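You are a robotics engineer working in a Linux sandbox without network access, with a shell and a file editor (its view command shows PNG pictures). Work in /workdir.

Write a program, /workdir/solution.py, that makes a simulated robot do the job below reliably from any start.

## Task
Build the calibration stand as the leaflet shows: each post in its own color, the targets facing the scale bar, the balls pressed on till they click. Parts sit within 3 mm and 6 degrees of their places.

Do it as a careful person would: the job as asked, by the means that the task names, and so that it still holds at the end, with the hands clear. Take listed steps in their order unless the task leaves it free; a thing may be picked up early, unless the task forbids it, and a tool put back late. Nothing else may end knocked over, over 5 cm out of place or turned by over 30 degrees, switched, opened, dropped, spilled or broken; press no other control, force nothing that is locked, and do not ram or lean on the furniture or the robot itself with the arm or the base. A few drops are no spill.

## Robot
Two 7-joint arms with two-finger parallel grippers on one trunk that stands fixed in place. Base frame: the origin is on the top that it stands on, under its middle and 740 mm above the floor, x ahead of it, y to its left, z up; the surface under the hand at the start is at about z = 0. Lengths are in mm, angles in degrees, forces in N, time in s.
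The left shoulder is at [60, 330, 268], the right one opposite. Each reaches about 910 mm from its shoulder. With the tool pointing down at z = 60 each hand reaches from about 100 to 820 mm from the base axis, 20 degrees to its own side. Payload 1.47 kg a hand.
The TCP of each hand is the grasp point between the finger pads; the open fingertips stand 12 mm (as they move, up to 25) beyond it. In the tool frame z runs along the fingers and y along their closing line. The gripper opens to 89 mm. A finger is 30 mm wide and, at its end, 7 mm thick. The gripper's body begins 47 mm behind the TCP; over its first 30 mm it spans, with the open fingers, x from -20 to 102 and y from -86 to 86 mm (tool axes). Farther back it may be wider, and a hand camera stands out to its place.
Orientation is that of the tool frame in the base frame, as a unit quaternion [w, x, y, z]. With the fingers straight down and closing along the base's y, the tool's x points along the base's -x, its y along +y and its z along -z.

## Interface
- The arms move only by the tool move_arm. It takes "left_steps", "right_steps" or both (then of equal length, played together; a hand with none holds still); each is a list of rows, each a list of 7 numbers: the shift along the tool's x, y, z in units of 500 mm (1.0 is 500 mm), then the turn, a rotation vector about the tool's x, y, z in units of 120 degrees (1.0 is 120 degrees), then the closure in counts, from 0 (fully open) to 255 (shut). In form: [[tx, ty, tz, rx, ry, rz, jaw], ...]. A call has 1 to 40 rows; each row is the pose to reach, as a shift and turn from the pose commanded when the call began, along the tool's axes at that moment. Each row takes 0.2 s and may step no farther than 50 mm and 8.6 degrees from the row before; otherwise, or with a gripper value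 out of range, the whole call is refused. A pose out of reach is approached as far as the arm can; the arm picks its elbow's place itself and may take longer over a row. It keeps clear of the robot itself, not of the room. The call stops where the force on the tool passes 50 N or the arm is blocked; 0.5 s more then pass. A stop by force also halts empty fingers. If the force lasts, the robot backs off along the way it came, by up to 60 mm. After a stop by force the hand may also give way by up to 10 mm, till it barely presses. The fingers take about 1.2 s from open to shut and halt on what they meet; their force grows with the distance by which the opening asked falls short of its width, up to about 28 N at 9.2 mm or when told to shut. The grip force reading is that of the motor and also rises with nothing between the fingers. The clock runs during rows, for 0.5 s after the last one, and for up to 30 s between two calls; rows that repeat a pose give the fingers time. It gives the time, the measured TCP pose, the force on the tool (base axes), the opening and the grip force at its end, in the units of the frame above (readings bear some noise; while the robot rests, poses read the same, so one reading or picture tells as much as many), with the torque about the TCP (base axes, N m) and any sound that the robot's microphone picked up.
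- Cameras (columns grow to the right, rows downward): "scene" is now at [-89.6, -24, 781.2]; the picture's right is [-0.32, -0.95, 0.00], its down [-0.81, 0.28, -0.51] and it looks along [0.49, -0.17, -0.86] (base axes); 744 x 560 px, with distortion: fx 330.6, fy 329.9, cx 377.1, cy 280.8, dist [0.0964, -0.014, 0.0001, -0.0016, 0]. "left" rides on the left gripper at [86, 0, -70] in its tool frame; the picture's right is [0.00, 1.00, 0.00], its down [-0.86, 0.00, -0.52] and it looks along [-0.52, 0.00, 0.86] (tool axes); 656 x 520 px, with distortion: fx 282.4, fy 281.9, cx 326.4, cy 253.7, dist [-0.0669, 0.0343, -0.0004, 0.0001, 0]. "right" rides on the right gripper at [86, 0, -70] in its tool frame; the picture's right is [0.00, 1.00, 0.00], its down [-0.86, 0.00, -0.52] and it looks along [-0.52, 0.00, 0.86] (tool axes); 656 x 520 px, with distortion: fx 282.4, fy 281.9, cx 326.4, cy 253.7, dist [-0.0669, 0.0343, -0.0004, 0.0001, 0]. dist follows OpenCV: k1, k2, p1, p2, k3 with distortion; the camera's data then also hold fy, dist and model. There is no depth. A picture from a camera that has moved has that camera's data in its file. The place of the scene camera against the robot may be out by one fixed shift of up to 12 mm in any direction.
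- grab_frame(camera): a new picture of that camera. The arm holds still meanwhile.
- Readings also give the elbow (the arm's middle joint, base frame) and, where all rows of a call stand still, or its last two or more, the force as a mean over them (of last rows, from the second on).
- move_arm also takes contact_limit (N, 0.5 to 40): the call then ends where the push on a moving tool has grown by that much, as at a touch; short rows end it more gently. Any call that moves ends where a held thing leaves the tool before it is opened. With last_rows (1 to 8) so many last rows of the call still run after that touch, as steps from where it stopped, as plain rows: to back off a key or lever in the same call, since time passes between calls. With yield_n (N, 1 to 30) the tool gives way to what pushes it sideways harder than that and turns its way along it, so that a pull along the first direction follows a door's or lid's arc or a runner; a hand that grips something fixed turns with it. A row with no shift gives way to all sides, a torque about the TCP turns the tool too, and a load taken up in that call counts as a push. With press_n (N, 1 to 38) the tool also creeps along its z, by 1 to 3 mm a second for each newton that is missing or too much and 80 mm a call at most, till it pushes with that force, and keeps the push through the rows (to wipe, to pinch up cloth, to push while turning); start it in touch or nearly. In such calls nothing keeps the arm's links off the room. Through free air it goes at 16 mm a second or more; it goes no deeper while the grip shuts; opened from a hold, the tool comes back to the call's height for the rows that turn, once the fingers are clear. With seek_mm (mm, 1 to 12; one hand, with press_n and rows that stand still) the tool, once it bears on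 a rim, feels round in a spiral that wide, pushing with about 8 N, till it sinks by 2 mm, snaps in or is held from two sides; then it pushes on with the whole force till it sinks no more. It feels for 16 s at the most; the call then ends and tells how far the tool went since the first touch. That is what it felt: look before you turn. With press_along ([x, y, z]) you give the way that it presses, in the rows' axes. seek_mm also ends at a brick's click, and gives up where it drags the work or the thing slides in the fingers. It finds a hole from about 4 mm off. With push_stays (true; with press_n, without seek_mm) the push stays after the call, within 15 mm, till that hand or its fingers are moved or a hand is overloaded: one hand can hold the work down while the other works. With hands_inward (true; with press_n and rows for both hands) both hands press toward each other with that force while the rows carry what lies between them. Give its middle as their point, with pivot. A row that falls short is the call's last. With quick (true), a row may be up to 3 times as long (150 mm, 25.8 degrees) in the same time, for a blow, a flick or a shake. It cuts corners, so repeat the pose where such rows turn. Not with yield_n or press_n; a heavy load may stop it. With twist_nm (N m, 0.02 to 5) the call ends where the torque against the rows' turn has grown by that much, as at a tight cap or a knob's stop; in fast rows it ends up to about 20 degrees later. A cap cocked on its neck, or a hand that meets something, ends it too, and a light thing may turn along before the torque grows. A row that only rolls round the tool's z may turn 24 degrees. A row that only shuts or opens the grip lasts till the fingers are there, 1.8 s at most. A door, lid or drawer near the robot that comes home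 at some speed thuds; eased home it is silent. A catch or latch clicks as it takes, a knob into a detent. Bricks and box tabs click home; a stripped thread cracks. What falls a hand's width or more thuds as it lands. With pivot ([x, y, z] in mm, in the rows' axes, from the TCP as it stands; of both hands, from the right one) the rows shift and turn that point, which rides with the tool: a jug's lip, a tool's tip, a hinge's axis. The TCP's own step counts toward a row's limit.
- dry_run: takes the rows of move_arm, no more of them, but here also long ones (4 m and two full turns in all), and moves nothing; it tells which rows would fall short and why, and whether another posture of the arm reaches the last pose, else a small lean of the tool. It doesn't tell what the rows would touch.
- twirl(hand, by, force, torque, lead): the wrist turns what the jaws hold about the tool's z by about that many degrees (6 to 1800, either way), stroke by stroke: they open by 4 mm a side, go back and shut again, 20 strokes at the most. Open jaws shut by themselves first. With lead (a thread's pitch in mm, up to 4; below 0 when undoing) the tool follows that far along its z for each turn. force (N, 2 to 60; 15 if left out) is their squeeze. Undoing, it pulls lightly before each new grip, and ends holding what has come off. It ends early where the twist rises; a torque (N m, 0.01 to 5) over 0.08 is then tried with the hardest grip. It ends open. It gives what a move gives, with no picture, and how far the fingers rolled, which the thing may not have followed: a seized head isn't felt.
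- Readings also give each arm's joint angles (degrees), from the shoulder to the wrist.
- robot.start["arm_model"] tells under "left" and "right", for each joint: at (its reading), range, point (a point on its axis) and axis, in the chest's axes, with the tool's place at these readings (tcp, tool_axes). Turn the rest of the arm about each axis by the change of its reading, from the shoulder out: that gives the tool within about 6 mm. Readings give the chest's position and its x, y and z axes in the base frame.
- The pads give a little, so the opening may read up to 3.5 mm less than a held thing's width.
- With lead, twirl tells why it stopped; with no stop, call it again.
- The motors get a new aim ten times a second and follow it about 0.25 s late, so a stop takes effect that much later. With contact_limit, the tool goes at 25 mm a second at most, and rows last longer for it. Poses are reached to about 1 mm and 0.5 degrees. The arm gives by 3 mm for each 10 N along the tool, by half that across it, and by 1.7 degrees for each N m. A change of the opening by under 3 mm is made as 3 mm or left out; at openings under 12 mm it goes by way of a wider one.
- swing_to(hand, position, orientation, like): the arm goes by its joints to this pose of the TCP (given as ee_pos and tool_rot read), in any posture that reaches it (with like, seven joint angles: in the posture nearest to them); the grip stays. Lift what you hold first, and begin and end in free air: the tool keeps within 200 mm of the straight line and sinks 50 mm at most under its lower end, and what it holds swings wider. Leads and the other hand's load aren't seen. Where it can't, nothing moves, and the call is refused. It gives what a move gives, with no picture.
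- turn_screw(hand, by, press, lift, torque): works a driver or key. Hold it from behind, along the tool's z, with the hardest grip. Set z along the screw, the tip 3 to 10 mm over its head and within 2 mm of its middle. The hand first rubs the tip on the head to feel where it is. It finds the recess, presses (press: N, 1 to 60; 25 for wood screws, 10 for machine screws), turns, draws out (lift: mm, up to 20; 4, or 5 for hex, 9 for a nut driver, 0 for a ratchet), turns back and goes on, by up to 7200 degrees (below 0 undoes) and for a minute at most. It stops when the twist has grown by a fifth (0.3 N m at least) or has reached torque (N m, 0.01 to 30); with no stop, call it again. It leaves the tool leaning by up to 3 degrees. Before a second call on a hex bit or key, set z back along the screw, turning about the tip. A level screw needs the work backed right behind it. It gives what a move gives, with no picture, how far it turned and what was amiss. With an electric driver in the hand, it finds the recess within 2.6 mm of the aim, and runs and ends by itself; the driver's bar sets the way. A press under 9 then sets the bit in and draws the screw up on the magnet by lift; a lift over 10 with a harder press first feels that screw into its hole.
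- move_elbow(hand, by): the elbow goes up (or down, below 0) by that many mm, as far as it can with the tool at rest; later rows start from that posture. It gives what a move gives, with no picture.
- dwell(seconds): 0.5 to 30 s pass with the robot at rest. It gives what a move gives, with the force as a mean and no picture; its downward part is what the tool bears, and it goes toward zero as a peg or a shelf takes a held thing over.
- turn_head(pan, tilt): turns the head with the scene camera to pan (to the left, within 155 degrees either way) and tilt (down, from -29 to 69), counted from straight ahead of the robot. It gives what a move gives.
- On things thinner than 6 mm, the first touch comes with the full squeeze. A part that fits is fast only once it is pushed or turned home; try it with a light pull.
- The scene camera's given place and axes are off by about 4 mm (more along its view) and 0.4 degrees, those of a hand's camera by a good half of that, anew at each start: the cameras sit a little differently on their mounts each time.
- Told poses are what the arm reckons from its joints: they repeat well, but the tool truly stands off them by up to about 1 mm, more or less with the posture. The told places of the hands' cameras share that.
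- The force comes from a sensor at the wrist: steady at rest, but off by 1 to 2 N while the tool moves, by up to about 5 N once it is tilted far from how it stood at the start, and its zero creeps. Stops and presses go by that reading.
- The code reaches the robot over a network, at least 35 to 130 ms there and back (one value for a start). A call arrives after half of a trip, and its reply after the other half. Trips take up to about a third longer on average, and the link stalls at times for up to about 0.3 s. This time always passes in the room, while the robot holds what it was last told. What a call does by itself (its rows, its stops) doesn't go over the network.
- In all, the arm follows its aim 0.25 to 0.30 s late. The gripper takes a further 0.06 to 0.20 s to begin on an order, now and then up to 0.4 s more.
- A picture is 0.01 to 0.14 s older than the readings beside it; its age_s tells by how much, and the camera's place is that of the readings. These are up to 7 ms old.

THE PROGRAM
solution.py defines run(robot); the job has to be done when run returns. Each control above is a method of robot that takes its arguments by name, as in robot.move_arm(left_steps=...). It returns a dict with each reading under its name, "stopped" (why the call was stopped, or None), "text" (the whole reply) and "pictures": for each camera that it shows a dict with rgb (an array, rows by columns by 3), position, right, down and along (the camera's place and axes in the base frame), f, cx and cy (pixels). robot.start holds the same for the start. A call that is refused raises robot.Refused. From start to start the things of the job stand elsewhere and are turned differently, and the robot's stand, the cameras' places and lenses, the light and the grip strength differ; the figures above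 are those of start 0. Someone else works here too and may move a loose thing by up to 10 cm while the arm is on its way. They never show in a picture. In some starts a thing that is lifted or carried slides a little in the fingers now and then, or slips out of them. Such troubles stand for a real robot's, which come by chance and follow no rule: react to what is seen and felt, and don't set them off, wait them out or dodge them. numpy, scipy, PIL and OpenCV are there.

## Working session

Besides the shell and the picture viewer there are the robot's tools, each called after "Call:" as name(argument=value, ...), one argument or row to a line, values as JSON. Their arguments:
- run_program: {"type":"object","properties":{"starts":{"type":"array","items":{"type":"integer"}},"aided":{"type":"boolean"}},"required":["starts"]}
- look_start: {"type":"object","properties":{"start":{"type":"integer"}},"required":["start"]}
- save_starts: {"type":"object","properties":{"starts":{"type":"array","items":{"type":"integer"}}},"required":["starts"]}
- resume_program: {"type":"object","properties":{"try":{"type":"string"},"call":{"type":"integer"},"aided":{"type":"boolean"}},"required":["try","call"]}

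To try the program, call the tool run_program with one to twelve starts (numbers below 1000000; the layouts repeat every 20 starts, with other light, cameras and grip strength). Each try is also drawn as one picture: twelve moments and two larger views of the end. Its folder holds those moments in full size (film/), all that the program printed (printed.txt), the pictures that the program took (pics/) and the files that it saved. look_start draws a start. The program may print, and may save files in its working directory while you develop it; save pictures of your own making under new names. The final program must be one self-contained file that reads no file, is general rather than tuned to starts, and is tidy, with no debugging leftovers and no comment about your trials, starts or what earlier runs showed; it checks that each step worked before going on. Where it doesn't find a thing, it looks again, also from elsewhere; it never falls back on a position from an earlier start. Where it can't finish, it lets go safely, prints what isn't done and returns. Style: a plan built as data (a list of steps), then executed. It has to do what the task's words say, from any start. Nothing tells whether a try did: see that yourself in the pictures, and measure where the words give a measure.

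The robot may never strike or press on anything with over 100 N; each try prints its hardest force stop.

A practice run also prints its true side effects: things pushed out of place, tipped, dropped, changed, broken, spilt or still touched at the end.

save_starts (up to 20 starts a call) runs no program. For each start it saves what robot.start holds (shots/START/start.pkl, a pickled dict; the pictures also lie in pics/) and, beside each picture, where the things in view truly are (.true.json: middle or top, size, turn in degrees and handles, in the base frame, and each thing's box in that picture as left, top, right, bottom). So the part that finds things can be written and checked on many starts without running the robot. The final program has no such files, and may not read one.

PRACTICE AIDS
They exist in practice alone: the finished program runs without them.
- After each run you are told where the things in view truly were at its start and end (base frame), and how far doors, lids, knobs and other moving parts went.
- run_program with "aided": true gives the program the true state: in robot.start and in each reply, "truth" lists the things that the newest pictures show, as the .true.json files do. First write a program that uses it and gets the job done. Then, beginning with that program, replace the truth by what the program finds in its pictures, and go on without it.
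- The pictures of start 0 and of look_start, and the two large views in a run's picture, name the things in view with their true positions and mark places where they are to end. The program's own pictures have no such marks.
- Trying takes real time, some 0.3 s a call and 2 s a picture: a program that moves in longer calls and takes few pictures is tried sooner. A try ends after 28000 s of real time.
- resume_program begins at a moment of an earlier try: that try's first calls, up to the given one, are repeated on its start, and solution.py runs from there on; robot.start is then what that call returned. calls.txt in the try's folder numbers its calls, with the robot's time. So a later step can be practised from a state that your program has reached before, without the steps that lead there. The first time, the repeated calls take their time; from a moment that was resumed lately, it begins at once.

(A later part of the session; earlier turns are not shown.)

Call:
run_program(
  starts=[31,37,40,41,42,43,44,45],
)

```text
start 31: the program ran to its end; ended at 554 s after 322 calls; force stops 0; side effects: none; picture: runs/012_start31/film.png
truly, at the start (base frame, mm): blue post middle [330.0, 315.0, 64.0], turned -90.0 degrees; red post middle [330.0, 255.0, 49.0], turned -90.0 degrees; yellow post middle [330.0, 195.0, 79.0], turned -90.0 degrees; checkered target middle [260.0, 295.0, 43.0], turned -90.0 degrees; checkered target middle [260.0, 215.0, 43.0], turned -90.0 degrees; scale bar middle [125.0, -201.0, 6.0], turned -22.0 degrees; white ball middle [324.0, -335.0, 33.0], turned -19.0 degrees; white ball middle [244.0, -328.0, 24.0], turned -150.0 degrees; white ball middle [393.0, -92.0, 24.0], turned -162.0 degrees; leaflet middle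 [558.0, 53.0, 133.0], turned -83.0 degrees; calibration plate middle [275.0, 0.0, 20.0], turned -90.0 degrees
truly, at the end (base frame, mm): blue post middle [310.0, -85.0, 73.0], turned -148.0 degrees; red post middle [310.0, 85.0, 58.0], turned -136.0 degrees; yellow post middle [315.0, 0.0, 88.0], turned 150.0 degrees; checkered target middle [267.0, 48.0, 52.0], turned -90.0 degrees; checkered target middle [267.0, -48.0, 52.0], turned -90.0 degrees; scale bar middle [227.0, 0.0, 24.0], turned 90.0 degrees; white ball middle [310.0, -85.0, 142.0], turned 73.0 degrees; white ball middle [315.0, 0.0, 172.0], turned -25.0 degrees; white ball middle [310.0, 85.0, 112.0], turned -43.0 degrees
Going back over it: the left arm has no clear way.
The stand is built and checked.

start 37: the program ran to its end; ended at 875 s after 479 calls; force stops 0; side effects: none; picture: runs/012_start37/film.png
truly, at the start (base frame, mm): blue post middle [280.0, 315.0, 64.0], turned -90.0 degrees; red post middle [280.0, 255.0, 49.0], turned -90.0 degrees; yellow post middle [280.0, 195.0, 79.0], turned -90.0 degrees; checkered target middle [210.0, 295.0, 43.0], turned -90.0 degrees; checkered target middle [210.0, 215.0, 43.0], turned -90.0 degrees; scale bar middle [222.0, -299.0, 6.0], turned -79.0 degrees; white ball middle [63.0, -151.0, 24.0], turned -17.0 degrees; white ball middle [93.0, -219.0, 24.0], turned 109.0 degrees; white ball middle [300.0, -186.0, 33.0], turned 75.0 degrees; leaflet middle [556.0, -10.0, 133.0], turned -71.0 degrees; calibration plate middle [225.0, 0.0, 20.0], turned -90.0 degrees
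truly, at the end (base frame, mm): blue post middle [280.0, 315.0, 64.0], turned -90.0 degrees; red post middle [280.0, 255.0, 49.0], turned -90.0 degrees; yellow post middle [280.0, 195.0, 79.0], turned -90.0 degrees; checkered target middle [146.0, 324.0, 3.0], turned 18.0 degrees; checkered target middle [217.0, -48.0, 52.0], turned -90.0 degrees; scale bar middle [177.0, 0.0, 24.0], turned 90.0 degrees; white ball middle [63.0, -151.0, 24.0], turned -17.0 degrees; white ball middle [93.0, -219.0, 24.0], turned 109.0 degrees; white ball middle [300.0, -186.0, 33.0], turned 75.0 degrees
Going back over it: the scale bar slipped out of the fingers.
Going back over it: the fingers missed the scale bar.
Going back over it: the scale bar is out of reach this way.
Going back over it: the scale bar is out of reach this way.
Going back over it: the scale bar is out of reach this way.
Going back over it: the scale bar slipped out of the fingers.
Going back over it: the scale bar slipped out of the fingers.
Going back over it: the left arm has no clear way.
Going back over it: the left arm has no clear way.
Going back over it: the left arm has no clear way.
Going back over it: the left arm has no clear way.
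Going back over it: the right arm has no clear way.
Going back over it: the right arm has no clear way.
Going back over it: the target is out of reach this way.
Going back over it: the left arm has no clear way.
Not done: target in the left slot, facing the bar.
Not done: yellow post in its socket.
Not done: blue post in its socket.
Not done: red post in its socket.
Not done: ball pressed on the red post.
Not done: ball pressed on the blue post.
Not done: ball pressed on the yellow post.
The stand could not be checked as finished.

start 40: the program ran to its end; ended at 580 s after 325 calls; force stops 0; side effects: none; picture: runs/012_start40/film.png
truly, at the start (base frame, mm): blue post middle [380.0, 165.0, 64.0], turned -90.0 degrees; red post middle [380.0, 105.0, 49.0], turned -90.0 degrees; yellow post middle [380.0, 45.0, 79.0], turned -90.0 degrees; checkered target middle [310.0, 145.0, 43.0], turned -90.0 degrees; checkered target middle [310.0, 65.0, 43.0], turned -90.0 degrees; scale bar middle [329.0, -564.0, 6.0], turned 11.0 degrees; white ball middle [468.0, -217.0, 24.0], turned 122.0 degrees; white ball middle [231.0, -416.0, 24.0], turned -72.0 degrees; white ball middle [200.0, -216.0, 24.0], turned 55.0 degrees; calibration plate middle [325.0, -150.0, 20.0], turned -90.0 degrees; leaflet middle [639.0, -266.0, 133.0], turned -83.0 degrees
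truly, at the end (base frame, mm): blue post middle [359.0, -235.0, 73.0], turned -173.0 degrees; red post middle [360.0, -65.0, 58.0], turned 104.0 degrees; yellow post middle [365.0, -150.0, 88.0], turned -82.0 degrees; checkered target middle [317.0, -102.0, 52.0], turned -90.0 degrees; checkered target middle [317.0, -198.0, 52.0], turned -90.0 degrees; scale bar middle [277.0, -150.0, 24.0], turned 90.0 degrees; white ball middle [360.0, -65.0, 112.0], turned -143.0 degrees; white ball middle [365.0, -150.0, 172.0], turned 85.0 degrees; white ball middle [359.0, -235.0, 142.0], turned -50.0 degrees
The stand is built and checked.

start 41: the program ran to its end; ended at 692 s after 406 calls; force stops 0; side effects: none; picture: runs/012_start41/film.png
truly, at the start (base frame, mm): blue post middle [380.0, 265.0, 64.0], turned -90.0 degrees; red post middle [380.0, 205.0, 49.0], turned -90.0 degrees; yellow post middle [380.0, 145.0, 79.0], turned -90.0 degrees; checkered target middle [310.0, 245.0, 43.0], turned -90.0 degrees; checkered target middle [310.0, 165.0, 43.0], turned -90.0 degrees; scale bar middle [172.0, -332.0, 6.0], turned 89.0 degrees; white ball middle [464.0, -218.0, 24.0], turned 63.0 degrees; white ball middle [209.0, -9.0, 24.0], turned -58.0 degrees; white ball middle [429.0, -349.0, 24.0], turned -64.0 degrees; calibration plate middle [325.0, -50.0, 20.0], turned -90.0 degrees; leaflet middle [652.0, -46.0, 133.0], turned -87.0 degrees
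truly, at the end (base frame, mm): blue post middle [360.0, -135.0, 73.0], turned -111.0 degrees; red post middle [360.0, 35.0, 58.0], turned -149.0 degrees; yellow post middle [365.0, -50.0, 88.0], turned -134.0 degrees; checkered target middle [317.0, -2.0, 52.0], turned -91.0 degrees; checkered target middle [317.0, -98.0, 52.0], turned -90.0 degrees; scale bar middle [277.0, -50.0, 24.0], turned -90.0 degrees; white ball middle [360.0, 35.0, 112.0], turned 38.0 degrees; white ball middle [365.0, -50.0, 172.0], turned 0.0 degrees; white ball middle [360.0, -135.0, 142.0], turned -146.0 degrees
Going back over it: the ball is not where it was.
Going back over it: the left arm has no clear way.
The stand is built and checked.

start 42: the program ran to its end; ended at 549 s after 320 calls; force stops 0; side effects: none; picture: runs/012_start42/film.png
truly, at the start (base frame, mm): blue post middle [330.0, 215.0, 64.0], turned -90.0 degrees; red post middle [330.0, 155.0, 49.0], turned -90.0 degrees; yellow post middle [330.0, 95.0, 79.0], turned -90.0 degrees; checkered target middle [260.0, 195.0, 43.0], turned -90.0 degrees; checkered target middle [260.0, 115.0, 43.0], turned -90.0 degrees; scale bar middle [415.0, -171.0, 6.0], turned 94.0 degrees; white ball middle [403.0, -77.0, 24.0], turned -45.0 degrees; white ball middle [311.0, -420.0, 33.0], turned -93.0 degrees; white ball middle [239.0, -438.0, 24.0], turned -92.0 degrees; leaflet middle [621.0, -152.0, 133.0], turned -79.0 degrees; calibration plate middle [275.0, -100.0, 20.0], turned -90.0 degrees
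truly, at the end (base frame, mm): blue post middle [310.0, -185.0, 73.0], turned -119.0 degrees; red post middle [310.0, -15.0, 58.0], turned 150.0 degrees; yellow post middle [315.0, -100.0, 88.0], turned 150.0 degrees; checkered target middle [267.0, -52.0, 52.0], turned -90.0 degrees; checkered target middle [267.0, -148.0, 52.0], turned -90.0 degrees; scale bar middle [227.0, -100.0, 24.0], turned 90.0 degrees; white ball middle [310.0, -15.0, 112.0], turned 80.0 degrees; white ball middle [310.0, -185.0, 142.0], turned -99.0 degrees; white ball middle [315.0, -100.0, 172.0], turned 86.0 degrees
The stand is built and checked.

start 43: the program ran to its end; ended at 600 s after 337 calls; force stops 0; side effects: none; picture: runs/012_start43/film.png
truly, at the start (base frame, mm): blue post middle [380.0, 165.0, 64.0], turned -90.0 degrees; red post middle [380.0, 105.0, 49.0], turned -90.0 degrees; yellow post middle [380.0, 45.0, 79.0], turned -90.0 degrees; checkered target middle [310.0, 145.0, 43.0], turned -90.0 degrees; checkered target middle [310.0, 65.0, 43.0], turned -90.0 degrees; scale bar middle [172.0, -520.0, 6.0], turned 14.0 degrees; white ball middle [241.0, -389.0, 24.0], turned 16.0 degrees; white ball middle [167.0, -386.0, 24.0], turned 106.0 degrees; white ball middle [394.0, -459.0, 33.0], turned 88.0 degrees; leaflet middle [591.0, -199.0, 133.0], turned -85.0 degrees; calibration plate middle [325.0, -150.0, 20.0], turned -90.0 degrees
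truly, at the end (base frame, mm): blue post middle [360.0, -235.0, 73.0], turned -148.0 degrees; red post middle [360.0, -65.0, 58.0], turned -134.0 degrees; yellow post middle [365.0, -150.0, 88.0], turned 100.0 degrees; checkered target middle [317.0, -102.0, 52.0], turned -90.0 degrees; checkered target middle [317.0, -198.0, 52.0], turned -90.0 degrees; scale bar middle [277.0, -150.0, 24.0], turned 90.0 degrees; white ball middle [360.0, -65.0, 112.0], turned -75.0 degrees; white ball middle [365.0, -150.0, 172.0], turned -9.0 degrees; white ball middle [360.0, -235.0, 142.0], turned 117.0 degrees
The stand is built and checked.

start 44: the program ran to its end; ended at 686 s after 391 calls; force stops 0; side effects: none; picture: runs/012_start44/film.png
truly, at the start (base frame, mm): blue post middle [380.0, 415.0, 64.0], turned -90.0 degrees; red post middle [380.0, 355.0, 49.0], turned -90.0 degrees; yellow post middle [380.0, 295.0, 79.0], turned -90.0 degrees; checkered target middle [310.0, 395.0, 43.0], turned -90.0 degrees; checkered target middle [310.0, 315.0, 43.0], turned -90.0 degrees; scale bar middle [183.0, -52.0, 6.0], turned 3.0 degrees; white ball middle [251.0, -77.0, 17.0], turned -70.0 degrees; white ball middle [359.0, -262.0, 24.0], turned -174.0 degrees; white ball middle [249.0, -116.0, 24.0], turned -57.0 degrees; leaflet middle [554.0, -22.0, 133.0], turned -100.0 degrees; calibration plate middle [325.0, 100.0, 20.0], turned -90.0 degrees; camera lens middle [690.0, 680.0, 40.0], turned -90.0 degrees
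truly, at the end (base frame, mm): blue post middle [360.0, 15.0, 73.0], turned 74.0 degrees; red post middle [360.0, 185.0, 58.0], turned 149.0 degrees; yellow post middle [365.0, 100.0, 88.0], turned -111.0 degrees; checkered target middle [317.0, 148.0, 52.0], turned -90.0 degrees; checkered target middle [317.0, 52.0, 52.0], turned -90.0 degrees; scale bar middle [277.0, 100.0, 24.0], turned 90.0 degrees; white ball middle [365.0, 100.0, 172.0], turned -13.0 degrees; white ball middle [360.0, 15.0, 142.0], turned -171.0 degrees; white ball middle [360.0, 185.0, 112.0], turned 67.0 degrees
Going back over it: the target slipped out of the fingers.
Going back over it: the fingers missed the ball.
Going back over it: the ball is not where it was.
The stand is built and checked.

start 45: the program ran to its end; ended at 572 s after 313 calls; force stops 0; side effects: none; picture: runs/012_start45/film.png
truly, at the start (base frame, mm): blue post middle [380.0, 265.0, 64.0], turned -90.0 degrees; red post middle [380.0, 205.0, 49.0], turned -90.0 degrees; yellow post middle [380.0, 145.0, 79.0], turned -90.0 degrees; checkered target middle [310.0, 245.0, 43.0], turned -90.0 degrees; checkered target middle [310.0, 165.0, 43.0], turned -90.0 degrees; scale bar middle [110.0, -151.0, 6.0], turned -163.0 degrees; white ball middle [244.0, -271.0, 24.0], turned -113.0 degrees; white ball middle [470.0, -28.0, 24.0], turned 125.0 degrees; white ball middle [316.0, -224.0, 24.0], turned -170.0 degrees; calibration plate middle [325.0, -50.0, 20.0], turned -90.0 degrees; leaflet middle [655.0, 43.0, 133.0], turned -78.0 degrees
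truly, at the end (base frame, mm): blue post middle [360.0, -135.0, 73.0], turned -103.0 degrees; red post middle [359.0, 35.0, 58.0], turned -48.0 degrees; yellow post middle [364.0, -50.0, 88.0], turned -139.0 degrees; checkered target middle [316.0, -2.0, 52.0], turned -90.0 degrees; checkered target middle [317.0, -98.0, 52.0], turned -90.0 degrees; scale bar middle [277.0, -50.0, 24.0], turned 90.0 degrees; white ball middle [364.0, -50.0, 172.0], turned -152.0 degrees; white ball middle [359.0, 35.0, 112.0], turned 125.0 degrees; white ball middle [360.0, -135.0, 142.0], turned -177.0 degrees
The stand is built and checked.
```

```bash
cd /workdir && grep -v "dwell\|picture\|candidate" runs/012_start37/log.txt | awk '/^carry/{f=1} f' | cut -c1-260 | head -150
```

```text
carry scale bar on its pins left [ 218.8 -281.8   30.8] z[ 0.08 -0.4  -0.91] yaw101.2 [176.8 -18.1  48.8] z[ 0.    0.41 -0.91] yaw-89.9 8.8 
 [90] t192 move_ l  [239.8, 241.4, 221.7] F [-0.2, 0.3, 0.2] op 34.4   
 [91] t196 swing l  [213.6, -256.7, 125.2] F [0.1, 0.2, -0.2] op 34.4 off0  
 [92] t197 swing l  [213.9, -256.4, 89.9] F [0.3, 0.1, -0.2] op 34.4 off2  
sight scale bar #94 [ 222.3 -299.3   -0.4] z[-0. -0.  1.] yaw-78.8 seen 440 share 0.98   moved [-0.1  0.3 -0.3] [-0.1 -0.  -0. ]
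 [96] t200 move_ l {'contact_limit': 12} [214.8, -263.0, 71.8] F [-0.1, 0.2, 0.1] op 34.4   
 [97] t203 move_ l {'contact_limit': 8} [218.8, -281.4, 31.2] F [0.2, 0.4, -0.2] op 34.4   
 [98] t205 move_ l  [218.8, -281.3, 31.3] F [0.1, 0.5, 0.0] op 23.9   
sight scale bar #99 [ 222.6 -299.6   -0.4] z[-0.  0.  1.] yaw-78.8 seen 514 share 0.96   moved [ 0.3 -0.3  0. ] [-0.1 -0.   0.1]
 [100] t208 move_ l  [213.8, -255.8, 89.8] F [0.0, 0.4, -1.2] op 23.9   
 [101] t209 swing l  [227.7, -248.7, 100.7] F [0.5, -1.1, 2.1] op 0.0 off26 STOP: stopped : the held thing left the tool  
TROUBLE the scale bar slipped out of the fingers 
 [102] t210 move_ l  [226.4, -247.1, 97.6] F [0.0, 0.2, 0.0] op 9.9   
 [103] t214 move_ l {'contact_limit': 15} [222.4, -236.1, 161.3] F [0.2, 0.1, -0.1] op 9.9   
 [104] t217 swing l  [395.8, 164.3, 353.0] F [0.2, 0.0, 0.3] op 9.9 off5  
 [105] t220 swing l  [231.0, 619.8, 400.2] F [0.0, 0.2, 0.2] op 9.9 off2  
 [107] t224 swing r  [233.2, -185.5, 213.0] F [-0.2, 0.1, 0.1] op 88.8 off0  
 [110] t228 swing r  [303.0, -305.4, 213.6] F [0.0, 0.2, -0.1] op 88.8 off0  
leads scale bar [109, 112] (array([ 219., -270.,    7.]), 1304) (array([ 220., -272.,    6.]), 1185) (array([ 218., -276.,   13.]), 751) (array([ 216., -263.,   10.]), 654) (array([ 218., -270.,   15.]), 571) (array([ 222., -289.,   12.]), 471) 
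 [113] t232 swing r  [235.4, -259.6, 120.2] F [-0.1, 0.2, 0.2] op 88.8 off0  
 [116] t235 swing r  [257.4, -292.3, 113.2] F [-0.1, 0.0, 0.1] op 88.8 off0  
find 11 scale bar [115, 118] [ 218.51 -270.02    6.79] 59.49999999999999 
found scale bar [ 219.9 -270.4   -0.3] z[-0.02 -0.01  1.  ] yaw-77.2 seen 816 share 0.88 
carry scale bar on its pins left [ 219.7 -272.7   31.3] z[ 0.11 -0.39 -0.91] yaw102.2 [176.7   2.2  49.5] z[ 0.    0.41 -0.91] yaw-89.9 7.6 
 [119] t246 move_ l  [230.0, 620.0, 400.1] F [0.1, 0.3, 0.1] op 34.0   
 [120] t249 swing r  [229.7, -620.6, 400.5] F [0.2, -0.3, 0.0] op 88.8 off2  
 [122] t252 swing l  [243.6, 94.5, 420.4] F [0.3, 0.0, 0.3] op 34.0 off1  
 [123] t255 swing l  [212.0, -247.3, 90.7] F [0.3, 0.6, -0.3] op 34.0 off2  
sight scale bar #125 [ 220.  -270.5   -0.5] z[-0.02 -0.    1.  ] yaw-77.3 seen 474 share 0.97   moved [ 0.1 -0.1 -0.2] [-0.2 -0.  -0. ]
 [127] t258 move_ l {'contact_limit': 12} [214.9, -254.6, 72.3] F [0.1, 0.2, -0.3] op 34.0   
 [128] t261 move_ l {'contact_limit': 8} [220.5, -272.7, 31.8] F [0.0, 0.3, 0.1] op 34.0   
 [129] t263 move_ l  [220.5, -272.7, 31.8] F [0.0, 0.2, 0.1] op 0.0   
TROUBLE the fingers missed the scale bar 
 [130] t264 move_ l  [220.5, -272.7, 31.8] F [-0.1, 0.4, 0.0] op 9.9   
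 [131] t268 move_ l {'contact_limit': 15} [216.2, -260.1, 94.6] F [0.2, 0.2, -0.4] op 9.9   
 [132] t272 swing l  [429.6, 84.2, 357.5] F [0.5, 0.2, -0.1] op 9.9 off3  
 [133] t275 swing l  [231.3, 620.0, 400.3] F [0.0, 0.1, -0.2] op 9.9 off2  
 [135] t278 swing r  [259.3, -201.1, 213.6] F [-0.2, 0.3, -0.3] op 88.8 off0  
 [138] t282 swing r  [289.2, -310.5, 213.9] F [-0.3, 0.1, 0.0] op 88.8 off1  
leads scale bar [137, 140] (array([ 134., -254.,    8.]), 881) (array([ 132., -252.,   11.]), 709) (array([ 136., -249.,   16.]), 469) (array([ 131., -235.,    8.]), 453) (array([ 137., -254.,   20.]), 403) (array([ 123., -255.,    8.]), 294) 
 [141] t286 swing r  [155.9, -215.7, 114.1] F [0.1, 0.5, -0.3] op 88.8 off1  
 [144] t289 swing r  [178.8, -253.7, 114.1] F [-0.3, 0.7, 0.0] op 88.8 off0  
find 12 scale bar [143, 146] [ 134.28 -253.97    7.77] 59.49999999999999 
found scale bar [ 135.5 -253.5   -0.2] z[-0.02 -0.    1.  ] yaw-82.4 seen 785 share 0.95 
carry scale bar on its pins left [ 135.1 -255.7   31.2] z[ 0.07 -0.4  -0.91] yaw97.1 [176.7   2.2  49.3] z[ 0.    0.41 -0.91] yaw-89.9 8.9 
 [147] t298 move_ l  [230.0, 620.4, 400.5] F [0.2, 0.1, 0.1] op 34.0   
 [148] t301 swing r  [229.9, -619.6, 400.3] F [-0.1, -0.5, 0.0] op 88.8 off2  
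 [150] t306 swing l  [484.4, 233.2, 365.7] F [0.6, -0.3, 0.3] op 34.0 off1  
 [151] t308 swing l  [131.3, -228.9, 90.5] F [0.2, 0.1, -0.2] op 34.0 off1  
sight scale bar #153 [ 135.3 -253.4   -0.5] z[-0.02 -0.    1.  ] yaw-82.2 seen 474 share 0.98   moved [-0.2  0.1 -0.3] [-0.1  0.   0.1]
 dry left hand would fall short: row 2, 3, 4 (row 2: the arm would meet the robot's body; short by 23.0 mm and 0.0 degrees; no clear posture reaches the last pose from here) 
TROUBLE the scale bar is out of reach this way 
 [155] t312 move_ l  [131.2, -229.0, 90.6] F [0.2, 0.3, 0.0] op 44.0   
 [156] t315 move_ l {'contact_limit': 15} [129.2, -216.2, 154.1] F [0.2, 0.1, -0.1] op 44.0   
carry scale bar on its pins left [ 136.4 -266.3   30.7] z[ 0.11 -0.7  -0.71] yaw96.7 [176.7  13.   49.1] z[ 0.    0.71 -0.71] yaw-89.8 18.3 
 [157] t322 move_ l  [129.2, -216.3, 154.0] F [0.4, 0.3, -0.2] op 34.0   
 [158] t324 swing l  [130.0, -220.5, 76.4] F [0.2, 0.2, -0.2] op 34.0 off0  
sight scale bar #160 [ 135.2 -255.4   -0.9] z[-0.02  0.    1.  ] yaw-82.3 seen 522 share 0.97   moved [-0.1 -1.9 -0.4] [-0.2  0.  -0.1]
 dry left hand would fall short: row 2, 3, 4 (row 2: the arm would meet the robot's body; short by 36.0 mm and 0.0 degrees; no clear posture reaches the last pose from here) 
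TROUBLE the scale bar is out of reach this way 
 [162] t327 move_ l  [130.0, -220.5, 76.5] F [0.3, 0.4, -0.5] op 44.0   
 [163] t331 move_ l {'contact_limit': 15} [126.5, -196.2, 136.1] F [0.4, 0.1, -0.3] op 44.0   
carry scale bar on its pins right [ 136.4 -268.3   30.7] z[ 0.11 -0.7  -0.71] yaw-83.4 [176.8 -12.9  49.4] z[ 0.   -0.7  -0.71] yaw-90.1 17.0 
 [164] t339 move_ r  [229.5, -619.7, 400.1] F [0.1, -0.2, 0.2] op 34.0   
 [165] t341 swing l  [318.1, -150.3, 262.5] F [1.6, -0.7, -1.3] op 44.0 off3  
 [166] t343 swing l  [519.3, 338.9, 478.4] F [0.6, -0.9, 0.3] op 44.0 off1  
 [167] t345 swing l  [230.6, 620.3, 399.9] F [0.9, 0.5, 0.1] op 44.0 off1  
 [169] t351 swing r  [129.6, -223.2, 111.0] F [0.1, 1.0, -0.1] op 34.0 off3  
 [170] t352 swing r  [128.7, -222.8, 76.6] F [0.2, 0.9, 0.0] op 34.0 off2  
sight scale bar #172 [ 134.8 -254.2   -0.7] z[-0.02  0.    1.  ] yaw-82.2 seen 444 share 0.98   moved [-0.4  1.2  0.2] [0.  0.  0.1]
 dry right hand would fall short: row 1, 2, 3, 4 (row 1: the arm would meet the robot's body; short by 5.0 mm and 0.0 degrees; no clear posture reaches the last pose from here) 
TROUBLE the scale bar is out of reach this way 
 [174] t355 move_ r  [128.7, -222.7, 76.7] F [0.2, 0.8, 0.0] op 44.0   
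 [175] t359 move_ r {'contact_limit': 15} [126.0, -198.6, 136.5] F [0.0, 0.8, -0.4] op 44.0   
carry scale bar on its pins right [ 122.8 -171.5   29.7] z[-0.01  0.21 -0.98] yaw98.0 [176.7  83.6  48.6] z[ 0.    0.21 -0.98] yaw90.1 24.7 
 [176] t365 move_ r  [126.3, -197.8, 136.5] F [-0.1, 0.6, -0.2] op 40.0   
 [177] t370 swing r  [439.1, 24.0, 527.5] F [0.7, 0.8, 0.6] op 40.0 off4  
 [178] t372 swing r  [122.2, -172.3, 94.5] F [0.0, 0.1, 0.3] op 40.0 off5  
sight scale bar #180 [ 135.6 -254.2   -0.6] z[-0.02  0.    1.  ] yaw-82.2 seen 306 share 0.99   moved [ 0.9 -0.   0.1] [-0.1 -0.  -0. ]
 [182] t376 move_ r {'contact_limit': 12} [123.8, -171.6, 74.9] F [0.2, 0.2, 0.4] op 40.0   
 [183] t379 move_ r {'contact_limit': 8} [124.0, -171.5, 29.3] F [0.1, -0.1, 0.3] op 40.0   
 [184] t380 move_ r  [123.8, -171.5, 29.3] F [0.3, 0.0, 0.1] op 23.9   
sight scale bar #185 [ 135.8 -254.8   -0.7] z[-0.02  0.01  1.  ] yaw-82.4 seen 136 share 1.00   moved [ 0.2 -0.5 -0.1] [-0.2  0.1 -0.2]
 [186] t383 move_ r  [123.6, -170.7, 94.7] F [0.3, 0.3, -1.7] op 23.9   
 [187] t385 swing r  [134.6, -23.0, 130.8] F [-0.3, -0.2, 0.2] op 0.0 off30 STOP: stopped : the held thing left the tool  
TROUBLE the scale bar slipped out of the fingers 
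 [188] t386 move_ r  [134.9, -23.5, 130.3] F [0.4, 0.1, 0.3] op 9.9   
 [189] t390 move_ r {'contact_limit': 15} [131.3, -39.3, 193.0] F [0.3, -0.3, 0.6] op 9.9   
 [190] t393 swing r  [264.3, 117.3, 671.2] F [1.1, 1.1, 0.6] op 9.9 off2  
 [191] t396 swing r  [231.3, -96.2, 213.4] F [0.0, 0.1, 0.2] op 9.9 off2  
 [193] t399 move_ r  [231.5, -96.2, 213.4] F [0.1, 0.0, 0.3] op 88.8   
 [195] t402 swing r  [150.7, -16.9, 213.9] F [-0.1, 0.2, 0.4] op 88.8 off3  
leads scale bar [194, 197] (array([ 138., -156.,    7.]), 1133) (array([ 139., -153.,    9.]), 737) (array([ 139., -151.,   15.]), 650) (array([ 137., -149.,    9.]), 624) (array([ 137., -152.,   11.]), 606) (array([ 140., -150.,   16.]), 497) 
 [198] t406 swing r  [137.4, -136.4, 120.2] F [-0.1, 0.2, 0.3] op 88.8 off1  
 [201] t410 swing r  [181.9, -155.2, 113.4] F [-0.1, 0.4, 0.2] op 88.8 off1  
find 13 scale bar [200, 203] [ 137.56 -155.66    7.13] 59.49999999999999 
found scale bar [ 138.5 -155.3   -0.2] z[-0.02 -0.    1.  ] yaw-83.9 seen 796 share 0.97 
carry scale bar on its pins left [ 138.6 -162.2   29.7] z[ 0.04 -0.2  -0.98] yaw-84.1 [176.8  -6.7  47.8] z[ 0.   -0.21 -0.98] yaw-90.0 4.8 
 [204] t415 move_ l  [230.5, 620.3, 400.0] F [0.5, 0.7, -0.1] op 40.0   
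 [205] t416 swing r  [181.4, -155.1, 183.4] F [-0.4, 0.7, 0.2] op 88.8 off1  
 [206] t419 swing r  [229.9, -620.2, 400.3] F [0.1, -0.3, 0.3] op 88.8 off1  
 [208] t422 swing l  [319.8, 236.2, 223.6] F [1.1, 0.4, 0.1] op 40.0 off0  
 [209] t425 swing l  [138.5, -162.1, 93.9] F [0.3, 0.6, -0.1] op 40.0 off2  
sight scale bar #211 [ 138.  -155.3   -0.2] z[-0.02 -0.    1.  ] yaw-83.9 seen 426 share 1.00   moved [-0.4  0.1 -0.1] [0.1 0.  0.1]
 [213] t428 move_ l {'contact_limit': 12} [138.1, -162.1, 75.5] F [0.5, 0.6, 0.0] op 40.0   
 [214] t431 move_ l {'contact_limit': 8} [138.5, -162.6, 29.4] F [0.8, 0.5, -0.1] op 40.0   
 [215] t433 move_ l  [138.5, -162.6, 29.5] F [0.7, 0.3, 0.0] op 23.9   
sight scale bar #216 [ 138.2 -155.3   -0.5] z[-0.02 -0.01  1.  ] yaw-83.9 seen 496 share 1.00   moved [ 0.1 -0.1 -0.2] [ 0.4  0.1 -0.1]
 [217] t435 move_ l  [138.1, -162.0, 83.1] F [0.6, 0.4, -0.2] op 0.0  STOP:  row 7 : the held thing left the tool  
TROUBLE the scale bar slipped out of the fingers 
 [218] t437 move_ l  [138.1, -162.1, 83.0] F [0.5, 0.5, -0.2] op 9.9   
 [219] t439 move_ l {'contact_limit': 15} [137.4, -158.1, 122.1] F [0.6, 0.5, 0.0] op 9.9   
REFUSED swing_to it found no way there; nothing moved 
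 dry left hand would fall short: row 1, 2, 3 (row 1: the arm would meet the other arm; short by 34.0 mm and 0.0 degrees; no clear posture reaches the last pose from here; it does with the tool turned by [-15.0, -2.0, 0.0] degrees about the base axes) 
REFUSED swing_to it found no way there; nothing moved 
 dry left hand would fall short: row 1, 2, 3 (row 1: the arm would meet the other arm; short by 34.0 mm and 0.0 degrees; no clear posture reaches the last pose from here; it does with the tool turned by [-15.0, -2.0, 0.0] degrees about the base axes) 
TROUBLE the left arm has no clear way 
 [224] t442 move_ l  [137.3, -158.0, 121.8] F [0.5, 0.5, -0.1] op 20.0   
 [225] t443 move_ l {'contact_limit': 15} [137.3, -158.0, 121.8] F [0.6, 0.4, -0.3] op 20.0   
REFUSED swing_to it found no way there; nothing moved 
 dry left hand would fall short: row 1, 2, 3, 4 (row 1: the arm would meet the other arm; short by 35.0 mm and 0.0 degrees; no clear posture reaches the last pose from here; it does with the tool turned by [-30.0, -3.0, 0.0] degrees about the base axes) 
REFUSED swing_to it found no way there; nothing moved 
 dry left hand would fall short: row 1, 2, 3, 4 (row 1: the arm would meet the other arm; short by 35.0 mm and 0.0 degrees; no clear posture reaches the last pose from here; it does with the tool turned by [-30.0, -3.0, 0.0] degrees about the base axes) 
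TROUBLE the left arm has no clear way 
 [230] t446 move_ l  [137.3, -158.0, 121.8] F [0.3, 0.6, -0.2] op 30.0   
 [231] t447 move_ l {'contact_limit': 15} [137.3, -158.0, 121.8] F [0.5, 0.5, -0.1] op 30.0   
REFUSED swing_to it found no way there; nothing moved 
 dry left hand would fall short: row 1, 2, 3, 4 (row 1: the arm would meet the other arm; short by 35.0 mm and 0.0 degrees; no clear posture reaches the last pose from here; it does with the tool turned by [-30.0, -3.0, 0.0] degrees about the base axes) 
REFUSED swing_to it found no way there; nothing moved 
 dry left hand would fall short: row 1, 2, 3, 4 (row 1: the arm would meet the other arm; short by 35.0 mm and 0.0 degrees; no clear posture reaches the last pose from here; it does with the tool turned by [-30.0, -3.0, 0.0] degrees about the base axes) 
TROUBLE the left arm has no clear way 
 [236] t450 move_ l  [137.3, -158.0, 121.8] F [0.3, 0.3, -0.2] op 40.0   
 [237] t450 move_ l {'contact_limit': 15} [137.3, -158.0, 121.8] F [0.5, 0.4, -0.3] op 40.0   
REFUSED swing_to it found no way there; nothing moved 
 dry left hand would fall short: row 1, 2, 3, 4 (row 1: the arm would meet the other arm; short by 35.0 mm and 0.0 degrees; no clear posture reaches the last pose from here; it does with the tool turned by [-30.0, -3.0, 0.0] degrees about the base axes) 
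REFUSED swing_to it found no way there; nothing moved 
 dry left hand would fall short: row 1, 2, 3, 4 (row 1: the arm would meet the other arm; short by 35.0 mm and 0.0 degrees; no clear posture reaches the last pose from here; it does with the tool turned by [-30.0, -3.0, 0.0] degrees about the base axes) 
TROUBLE the left arm has no clear way 
 [242] t454 move_ l  [137.3, -158.0, 121.8] F [0.7, 0.4, -0.3] op 50.0   
 [243] t455 move_ l {'contact_limit': 15} [137.3, -158.0, 121.8] F [0.5, 0.5, -0.1] op 50.0   
 [244] t458 swing l  [265.7, 182.7, 354.3] F [0.6, -0.2, 0.3] op 50.0 off6  
 [245] t461 swing l  [230.8, 619.6, 399.9] F [0.5, 0.4, -0.1] op 50.0 off2  
 [247] t465 swing r  [206.0, -114.6, 248.6] F [0.5, 0.5, 0.2] op 88.8 off2  
 [248] t466 swing r  [206.1, -115.2, 213.0] F [0.0, 0.0, 0.0] op 88.8 off2  
 [251] t470 swing r  [206.5, -114.7, 474.7] F [-0.2, 0.1, -0.2] op 88.8 off2  
 [252] t472 swing r  [16.7, -155.0, 450.8] F [0.4, -0.1, 0.4] op 88.8 off4  
 [253] t474 swing r  [16.9, -154.9, 190.5] F [0.5, -0.2, 0.4] op 88.8 off3  
leads scale bar [250, 255] (array([ 141., -156.,   14.]), 810) (array([ 136., -154.,   13.]), 784) (array([ 141., -154.,   14.]), 554) (array([ 137., -134.,   13.]), 455) (array([ 138., -135.,   12.]), 439) (array([ 137., -157.,   15.]), 361) 
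 [256] t478 swing r  [16.4, -154.9, 311.0] F [0.2, -0.1, 0.1] op 88.8 off1  
 [257] t480 swing r  [158.3, -146.1, 307.7] F [0.0, 0.3, 0.1] op 88.8 off1  
```

```bash
cd /workdir && grep -v "dwell\|picture\|candidate" runs/012_start37/log.txt | awk '/^carry/{f=1} f' | cut -c1-230 | tail -n +151 | grep -v "^sight" | awk '/carry target/{n++} n>=2' | head -120; grep -h -B3 -A3 "TROUBLE.*no clear" runs/012_start31/log.txt runs/012_start41/log.txt | cut -c1-250
```

```text
carry target in the left slot, facing the bar right [211.7 294.9  69.4] z[-0.21  0.   -0.98] yaw-0.0 [218.2  48.   78.8] z[-0.21 -0.   -0.98] yaw0.1 4.6 
 [312] t569 move_ r  [230.0, -620.2, 400.3] F [0.1, 0.1, 0.0] op 64.8   
 [313] t572 swing l  [289.6, 481.6, 365.8] F [-0.1, 0.5, -0.1] op 64.8 off0  
 [314] t574 swing l  [229.8, 620.8, 399.8] F [0.2, 0.7, 0.0] op 64.8 off2  
 [316] t578 swing r  [420.5, -220.6, 477.6] F [-0.3, 1.1, 0.0] op 64.8 off1  
 [317] t580 swing r  [211.1, 295.0, 204.4] F [0.7, 0.3, 0.1] op 64.8 off2  
 [318] t581 swing r  [211.5, 295.3, 134.9] F [0.5, 0.9, 0.0] op 64.8 off0  
 [322] t584 move_ r {'contact_limit': 12} [213.0, 295.3, 114.6] F [0.1, 0.4, 0.1] op 64.8   
 [323] t587 move_ r {'contact_limit': 8} [212.4, 294.9, 69.3] F [0.0, 0.3, 0.1] op 64.8   
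 [324] t589 move_ r  [212.4, 294.9, 69.6] F [0.0, 0.4, 0.5] op 50.0   
 [326] t592 move_ r  [212.9, 295.2, 134.2] F [0.2, 0.4, 0.0] op 50.0   
 [327] t593 swing r  [212.0, 295.4, 204.9] F [-0.5, 0.0, -0.2] op 50.0 off0  
REFUSED swing_to it found no way there; nothing moved 
 dry right hand would fall short: row 1, 2, 3, 4 (row 1: the arm would meet the other arm; short by 12.0 mm and 1.0 degrees; no clear posture reaches the last pose from here; it does with the tool turned by [15.0, 1.0, -2.0] degre
REFUSED swing_to it found no way there; nothing moved 
 dry right hand would fall short: row 1, 2, 3, 4 (row 1: the arm would meet the other arm; short by 12.0 mm and 1.0 degrees; no clear posture reaches the last pose from here; it does with the tool turned by [15.0, 1.0, -2.0] degre
REFUSED swing_to it found no way there; nothing moved 
 dry right hand would fall short: row 1, 2, 3, 4 (row 1: the arm would meet the other arm; short by 12.0 mm and 1.0 degrees; no clear posture reaches the last pose from here; it does with the tool turned by [15.0, 1.0, -2.0] degre
TROUBLE the right arm has no clear way 
 [334] t596 move_ r {'contact_limit': 10} [212.2, 295.5, 234.3] F [0.3, 0.2, -0.3] op 50.0   
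 [335] t599 move_ r {'contact_limit': 5} [212.1, 295.5, 189.8] F [-0.2, 0.3, 0.1] op 50.0   
 [336] t601 move_ r  [212.0, 295.5, 189.8] F [-0.1, 0.5, 0.3] op 64.8  heard: thud 
 [337] t603 move_ r  [212.9, 295.6, 254.9] F [0.2, 0.5, 0.0] op 64.8   
 [338] t605 swing r  [267.1, -133.6, 425.9] F [-0.4, 0.6, 0.4] op 64.8 off1  
 [339] t608 swing r  [229.6, -619.5, 399.9] F [0.3, 0.3, -0.3] op 64.8 off2  
 [341] t611 swing l  [249.9, 363.1, 213.6] F [0.3, 0.6, 0.1] op 64.8 off0  
 [343] t614 move_ l  [250.0, 363.0, 213.5] F [0.3, 0.8, 0.2] op 88.8   
 [345] t616 swing l  [250.2, 363.1, 283.5] F [0.5, 0.6, 0.0] op 88.8 off0  
 [346] t618 swing l  [209.6, 216.2, 214.0] F [0.3, 0.4, 0.2] op 88.8 off1  
leads target [344, 348] (array([158., 262.,   6.]), 857) (array([153., 272.,   3.]), 825) (array([157., 276.,   9.]), 798) (array([157., 263.,  11.]), 732) (array([162., 257.,  25.]), 602) (array([155., 269.,  13.]), 561) 
 [349] t622 swing l  [202.2, 262.0, 147.5] F [-0.1, 0.9, 0.3] op 88.8 off0  
 [350] t623 swing l  [202.2, 262.2, 112.6] F [-0.1, 1.1, 0.4] op 88.8 off1  
find 15 target [348, 352] [157.99 262.4    6.07] 40 
found target [140.6 301.3   3. ] z[ 0.36 -0.93  0.  ] yaw161.7 seen 188 share 0.76 
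shove target left [165.4 207.1  30.8] z[-0.09  0.49 -0.87] yaw-80.0 [156.7 256.4  30.8] z[-0.09  0.49 -0.87] yaw-80.0  
 [353] t635 move_ l  [202.2, 262.2, 112.8] F [0.0, 0.8, 0.4] op 0.0   
 [354] t636 swing l  [202.7, 262.0, 292.9] F [0.2, 0.7, 0.4] op 0.0 off0  
 [355] t638 swing l  [165.7, 207.2, 95.4] F [0.2, 0.3, 0.2] op 0.0 off0  
 [357] t643 move_ l {'contact_limit': 5} [165.6, 206.7, 31.6] F [0.5, 0.5, 0.6] op 0.0   
 [358] t646 move_ l {'contact_limit': 5} [156.1, 255.8, 29.7] F [0.4, 0.3, 0.6] op 0.0   
 [359] t648 move_ l  [156.9, 256.5, 95.3] F [0.5, 0.4, 0.3] op 0.0   
 [360] t650 swing l  [157.8, 257.0, 130.3] F [0.3, 0.5, 0.5] op 0.0 off1  
 [361] t652 swing l  [235.2, 260.6, 214.0] F [0.7, 0.9, 0.4] op 0.0 off0  
 [363] t655 move_ l  [235.1, 260.3, 213.7] F [0.3, 0.6, 0.2] op 88.8   
 [365] t658 swing l  [116.0, 193.0, 213.6] F [0.3, 0.5, 0.2] op 88.8 off1  
leads target [364, 367] (array([151., 289.,   3.]), 990) (array([144., 306.,   4.]), 854) (array([152., 290.,   7.]), 641) (array([141., 302.,   4.]), 586) (array([152., 283.,  15.]), 528) (array([148., 283.,  19.]), 356) 
 [368] t662 swing l  [173.2, 251.6, 110.0] F [0.2, 0.6, 0.6] op 88.8 off0  
 [371] t665 swing l  [173.3, 251.8, 179.8] F [0.2, 0.6, 0.0] op 88.8 off2  
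 [372] t667 swing l  [189.7, 310.8, 179.5] F [-0.3, 1.0, 0.0] op 88.8 off0  
 [373] t668 swing l  [190.2, 310.7, 109.6] F [-0.1, 1.0, 0.1] op 88.8 off2  
find 16 target [370, 375] [151.38 289.16   2.88] 40 
found target [138.8 329.9   3.1] z[ 0.32 -0.95  0.  ] yaw-177.1 seen 202 share 0.88 
shove target left [169.2 338.5  29.7] z[-0.22  0.13 -0.97] yaw-30.0 [144.2 295.2  29.7] z[-0.22  0.13 -0.97] yaw-30.0  
 [376] t680 move_ l  [190.2, 310.6, 109.5] F [-0.2, 0.8, 0.3] op 0.0   
 [377] t682 swing l  [190.6, 311.3, 179.6] F [-0.2, 0.6, 0.0] op 0.0 off1  
 [378] t685 swing l  [448.1, 205.9, 429.0] F [0.6, -0.5, -0.3] op 0.0 off0  
 [379] t688 swing l  [169.7, 338.3, 214.9] F [0.2, 0.6, 0.2] op 0.0 off0  
 [380] t689 swing l  [169.2, 338.5, 95.0] F [0.2, 0.6, 0.3] op 0.0 off0  
 [382] t694 move_ l {'contact_limit': 5} [169.3, 338.5, 29.7] F [0.2, 0.6, 0.1] op 0.0   
 [383] t695 move_ l {'contact_limit': 5} [169.2, 338.5, 29.7] F [0.1, 0.6, 0.3] op 0.0   
 [384] t697 move_ l  [168.5, 338.3, 94.9] F [-0.1, 0.6, 0.6] op 0.0   
 [385] t699 swing l  [169.0, 338.4, 215.0] F [0.1, 0.4, 0.4] op 0.0 off1  
 [386] t701 swing l  [397.8, 107.9, 265.3] F [0.3, -0.1, -0.1] op 0.0 off1  
 [387] t704 swing l  [294.1, 185.9, 391.9] F [0.0, -0.1, -0.2] op 0.0 off1  
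 [388] t706 swing l  [221.0, 328.6, 213.8] F [-0.1, 0.3, 0.4] op 0.0 off0  
 [390] t709 move_ l  [221.3, 328.2, 213.9] F [0.0, 0.4, 0.2] op 88.8   
 [392] t712 swing l  [152.2, 210.6, 213.8] F [0.3, 0.5, 0.4] op 88.8 off0  
leads target [391, 394] (array([152., 289.,   3.]), 1092) (array([144., 305.,   3.]), 932) (array([154., 287.,   9.]), 861) (array([156., 299.,   9.]), 764) (array([140., 303.,   2.]), 611) (array([166., 293.,  23.]), 554) 
 [395] t716 swing l  [173.7, 250.9, 109.5] F [-0.1, 0.2, 0.8] op 88.8 off1  
 [398] t718 swing l  [174.1, 250.6, 180.2] F [0.0, -0.2, 0.6] op 88.8 off1  
 [399] t720 swing l  [190.5, 310.9, 179.5] F [0.0, 0.3, 0.5] op 88.8 off1  
 [400] t722 swing l  [191.1, 310.5, 110.4] F [-0.4, 0.4, 0.2] op 88.8 off1  
find 17 target [397, 402] [152.4  289.13   3.12] 40 
found target [138.8 329.9   3.1] z[ 0.32 -0.95  0.  ] yaw-168.5 seen 201 share 0.90 
shove target left [161.5 237.1  30.9] z[-0.09  0.49 -0.87] yaw-80.0 [152.8 286.3  30.9] z[-0.09  0.49 -0.87] yaw-80.0  
 [403] t734 move_ l  [190.7, 310.4, 110.0] F [0.0, 0.5, 0.5] op 0.0   
 [404] t735 swing l  [191.4, 311.0, 145.7] F [0.0, 0.3, 0.5] op 0.0 off1  
 [405] t738 swing l  [161.7, 236.9, 216.1] F [0.4, 0.3, 0.7] op 0.0 off2  
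 [406] t739 swing l  [162.1, 237.1, 95.9] F [0.2, 0.1, 1.1] op 0.0 off2  
 [408] t744 move_ l {'contact_limit': 5} [160.8, 237.4, 31.2] F [0.4, 0.1, 0.9] op 0.0   
 [409] t747 move_ l {'contact_limit': 5} [153.4, 284.8, 31.3] F [0.9, -1.0, 4.3] op 0.0   
 [410] t749 move_ l  [153.1, 286.4, 95.8] F [0.3, 0.0, 0.5] op 0.0   
 [411] t751 swing l  [151.9, 210.5, 214.0] F [0.5, 0.0, 0.4] op 0.0 off1  
 [413] t754 move_ l  [151.8, 210.6, 213.6] F [0.3, 0.0, 0.9] op 88.8   
 [415] t756 swing l  [231.2, 288.9, 214.3] F [-0.1, 0.1, 0.5] op 88.8 off1  
leads target [414, 417] (array([141., 332.,   2.]), 768) (array([149., 313.,  10.]), 749) (array([148., 317.,   4.]), 744) (array([141., 317.,   7.]), 605) (array([148., 313.,   8.]), 593) (array([142., 329.,   7.]), 541) 
 [418] t760 swing l  [179.5, 309.2, 108.7] F [0.1, 0.1, 0.5] op 88.8 off1  
 [421] t764 swing l  [179.6, 353.0, 229.4] F [0.0, 0.4, 0.6] op 88.8 off1  
 [422] t765 swing l  [180.0, 352.7, 109.1] F [0.1, 0.2, 0.6] op 88.8 off1  
find 18 target [420, 424] [141.15 331.77   2.15] 40 
found target [134.6 355.7   2.7] z[ 0.31 -0.95  0.  ] yaw161.1 seen 199 share 0.97 
shove target left [171.5 283.7  29.5] z[-0.22 -0.13 -0.97] yaw30.0 [146.5 327.   29.5] z[-0.22 -0.13 -0.97] yaw30.0  
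 [425] t771 move_ l  [179.9, 352.7, 108.9] F [0.2, 0.5, 0.4] op 0.0   
 [426] t772 swing l  [180.4, 352.7, 179.1] F [-0.1, 0.4, 0.3] op 0.0 off1  
 [427] t775 swing l  [363.9, 121.8, 332.2] F [0.8, -0.8, -0.1] op 0.0 off2  
 [428] t777 swing l  [171.8, 283.9, 164.0] F [0.2, 0.3, 0.4] op 0.0 off1  
 [429] t778 swing l  [171.8, 283.6, 94.4] F [0.1, 0.1, 0.5] op 0.0 off0  
 [431] t783 move_ l {'contact_limit': 5} [171.0, 283.9, 29.6] F [0.2, 0.4, 0.5] op 0.0   
 [432] t784 move_ l {'contact_limit': 5} [169.1, 286.3, 29.6] F [0.4, 0.3, 0.2] op 0.0   
 [433] t786 move_ l  [170.1, 286.5, 94.8] F [0.2, 0.3, 0.3] op 0.0   
 [434] t789 swing l  [326.0, 301.2, 255.0] F [0.5, 0.0, 0.4] op 0.0 off1  
 [435] t793 swing l  [447.9, 279.2, 417.8] F [0.9, -0.8, 0.0] op 0.0 off0  
 [436] t795 swing l  [215.8, 274.9, 213.8] F [0.1, 0.3, 0.4] op 0.0 off0  
 [438] t799 move_ l  [215.8, 274.9, 213.8] F [0.4, 0.2, 0.5] op 88.3   
 [440] t801 swing l  [187.9, 383.2, 213.8] F [0.4, 0.1, 0.2] op 88.3 off1  
leads target [439, 442] (array([148., 315.,   3.]), 1027) (array([148., 316.,   5.]), 1005) (array([149., 316.,   8.]), 686) (array([154., 317.,  14.]), 676) (array([141., 327.,   7.]), 623) (array([139., 331.,   7.]), 574) 
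 [443] t805 swing l  [186.7, 336.2, 109.9] F [0.2, 0.4, 0.8] op 88.3 off1  
 [446] t810 swing l  [169.0, 276.9, 179.6] F [0.4, 0.3, 0.7] op 88.3 off1  
 [447] t811 swing l  [169.0, 276.7, 144.2] F [0.2, 0.2, 0.6] op 88.3 off3  
 [448] t812 swing l  [169.5, 276.5, 109.9] F [0.1, 0.3, 0.5] op 88.3 off7  
find 19 target [445, 450] [147.97 314.81   2.76] 40 
found target [156.3 291.5   3.5] z[-0.32  0.95 -0.02] yaw145.6 seen 185 share 0.59 
detour target right [155.3 293.1  31.3] z[-0.17  0.55 -0.82] yaw-70.9 [423.8 319.1  30.8] z[ 0.51  0.3  -0.81] yaw-150.0 tar25 
 [451] t830 move_ r  [229.6, -619.5, 399.8] F [0.0, 0.4, 0.0] op 40.0   
 [452] t831 swing l  [169.1, 276.5, 145.3] F [0.4, 0.1, 0.7] op 88.3 off2  
 [453] t832 swing l  [169.1, 276.2, 180.0] F [0.3, 0.5, 0.5] op 88.3 off5  
 [454] t836 swing l  [230.2, 620.4, 400.5] F [0.6, 0.1, 0.3] op 88.3 off2  
 [456] t839 swing r  [414.2, -43.1, 517.4] F [0.3, 0.6, 0.0] op 40.0 off0  
REFUSED swing_to it found no way there; nothing moved 
REFUSED swing_to it found no way there; nothing moved 
 [86] t194 swing l  [128.1, -49.7, 238.1] F [0.0, 0.2, 0.3] op 40.0 off1  
REFUSED swing_to it found no way there; nothing moved 
 dry left hand would fall short: row 15, 16, 17, 18, 19, 20 (row 15: the arm would meet the other arm; short by 4.0 mm and 2.0 degrees; no clear posture reaches the last pose from here; it does with the tool turned by [-13.0, 5.0, -6.0] degrees about
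TROUBLE the left arm has no clear way 
 [89] t196 move_ l  [128.4, -49.6, 238.1] F [0.0, 0.2, 0.3] op 50.0   
 [90] t200 move_ l {'contact_limit': 15} [129.7, -39.2, 302.5] F [-0.2, 0.3, 0.2] op 50.0   
carry scale bar on its pins left [ 127.3 -202.1   31.2] z[ 0.38 -0.14 -0.91] yaw157.2 [226.4   1.9  49.6] z[ 0.    0.41 -0.91] yaw-89.8 6.9 
--
 [329] t577 swing l  [489.5, 343.0, 226.0] F [0.8, 0.2, -1.0] op 36.9 off3  
REFUSED swing_to it found no way there; nothing moved 
REFUSED swing_to it found no way there; nothing moved 
TROUBLE the left arm has no clear way 
 [332] t579 move_ l {'contact_limit': 10} [489.5, 342.6, 255.5] F [0.7, 0.3, -1.3] op 36.9   
 [333] t582 swing l  [581.8, 371.2, 359.8] F [0.7, 0.1, -0.9] op 36.9 off3  
 [334] t583 swing l  [656.7, 375.1, 410.9] F [1.1, 0.8, -2.8] op 36.9 off2  
```

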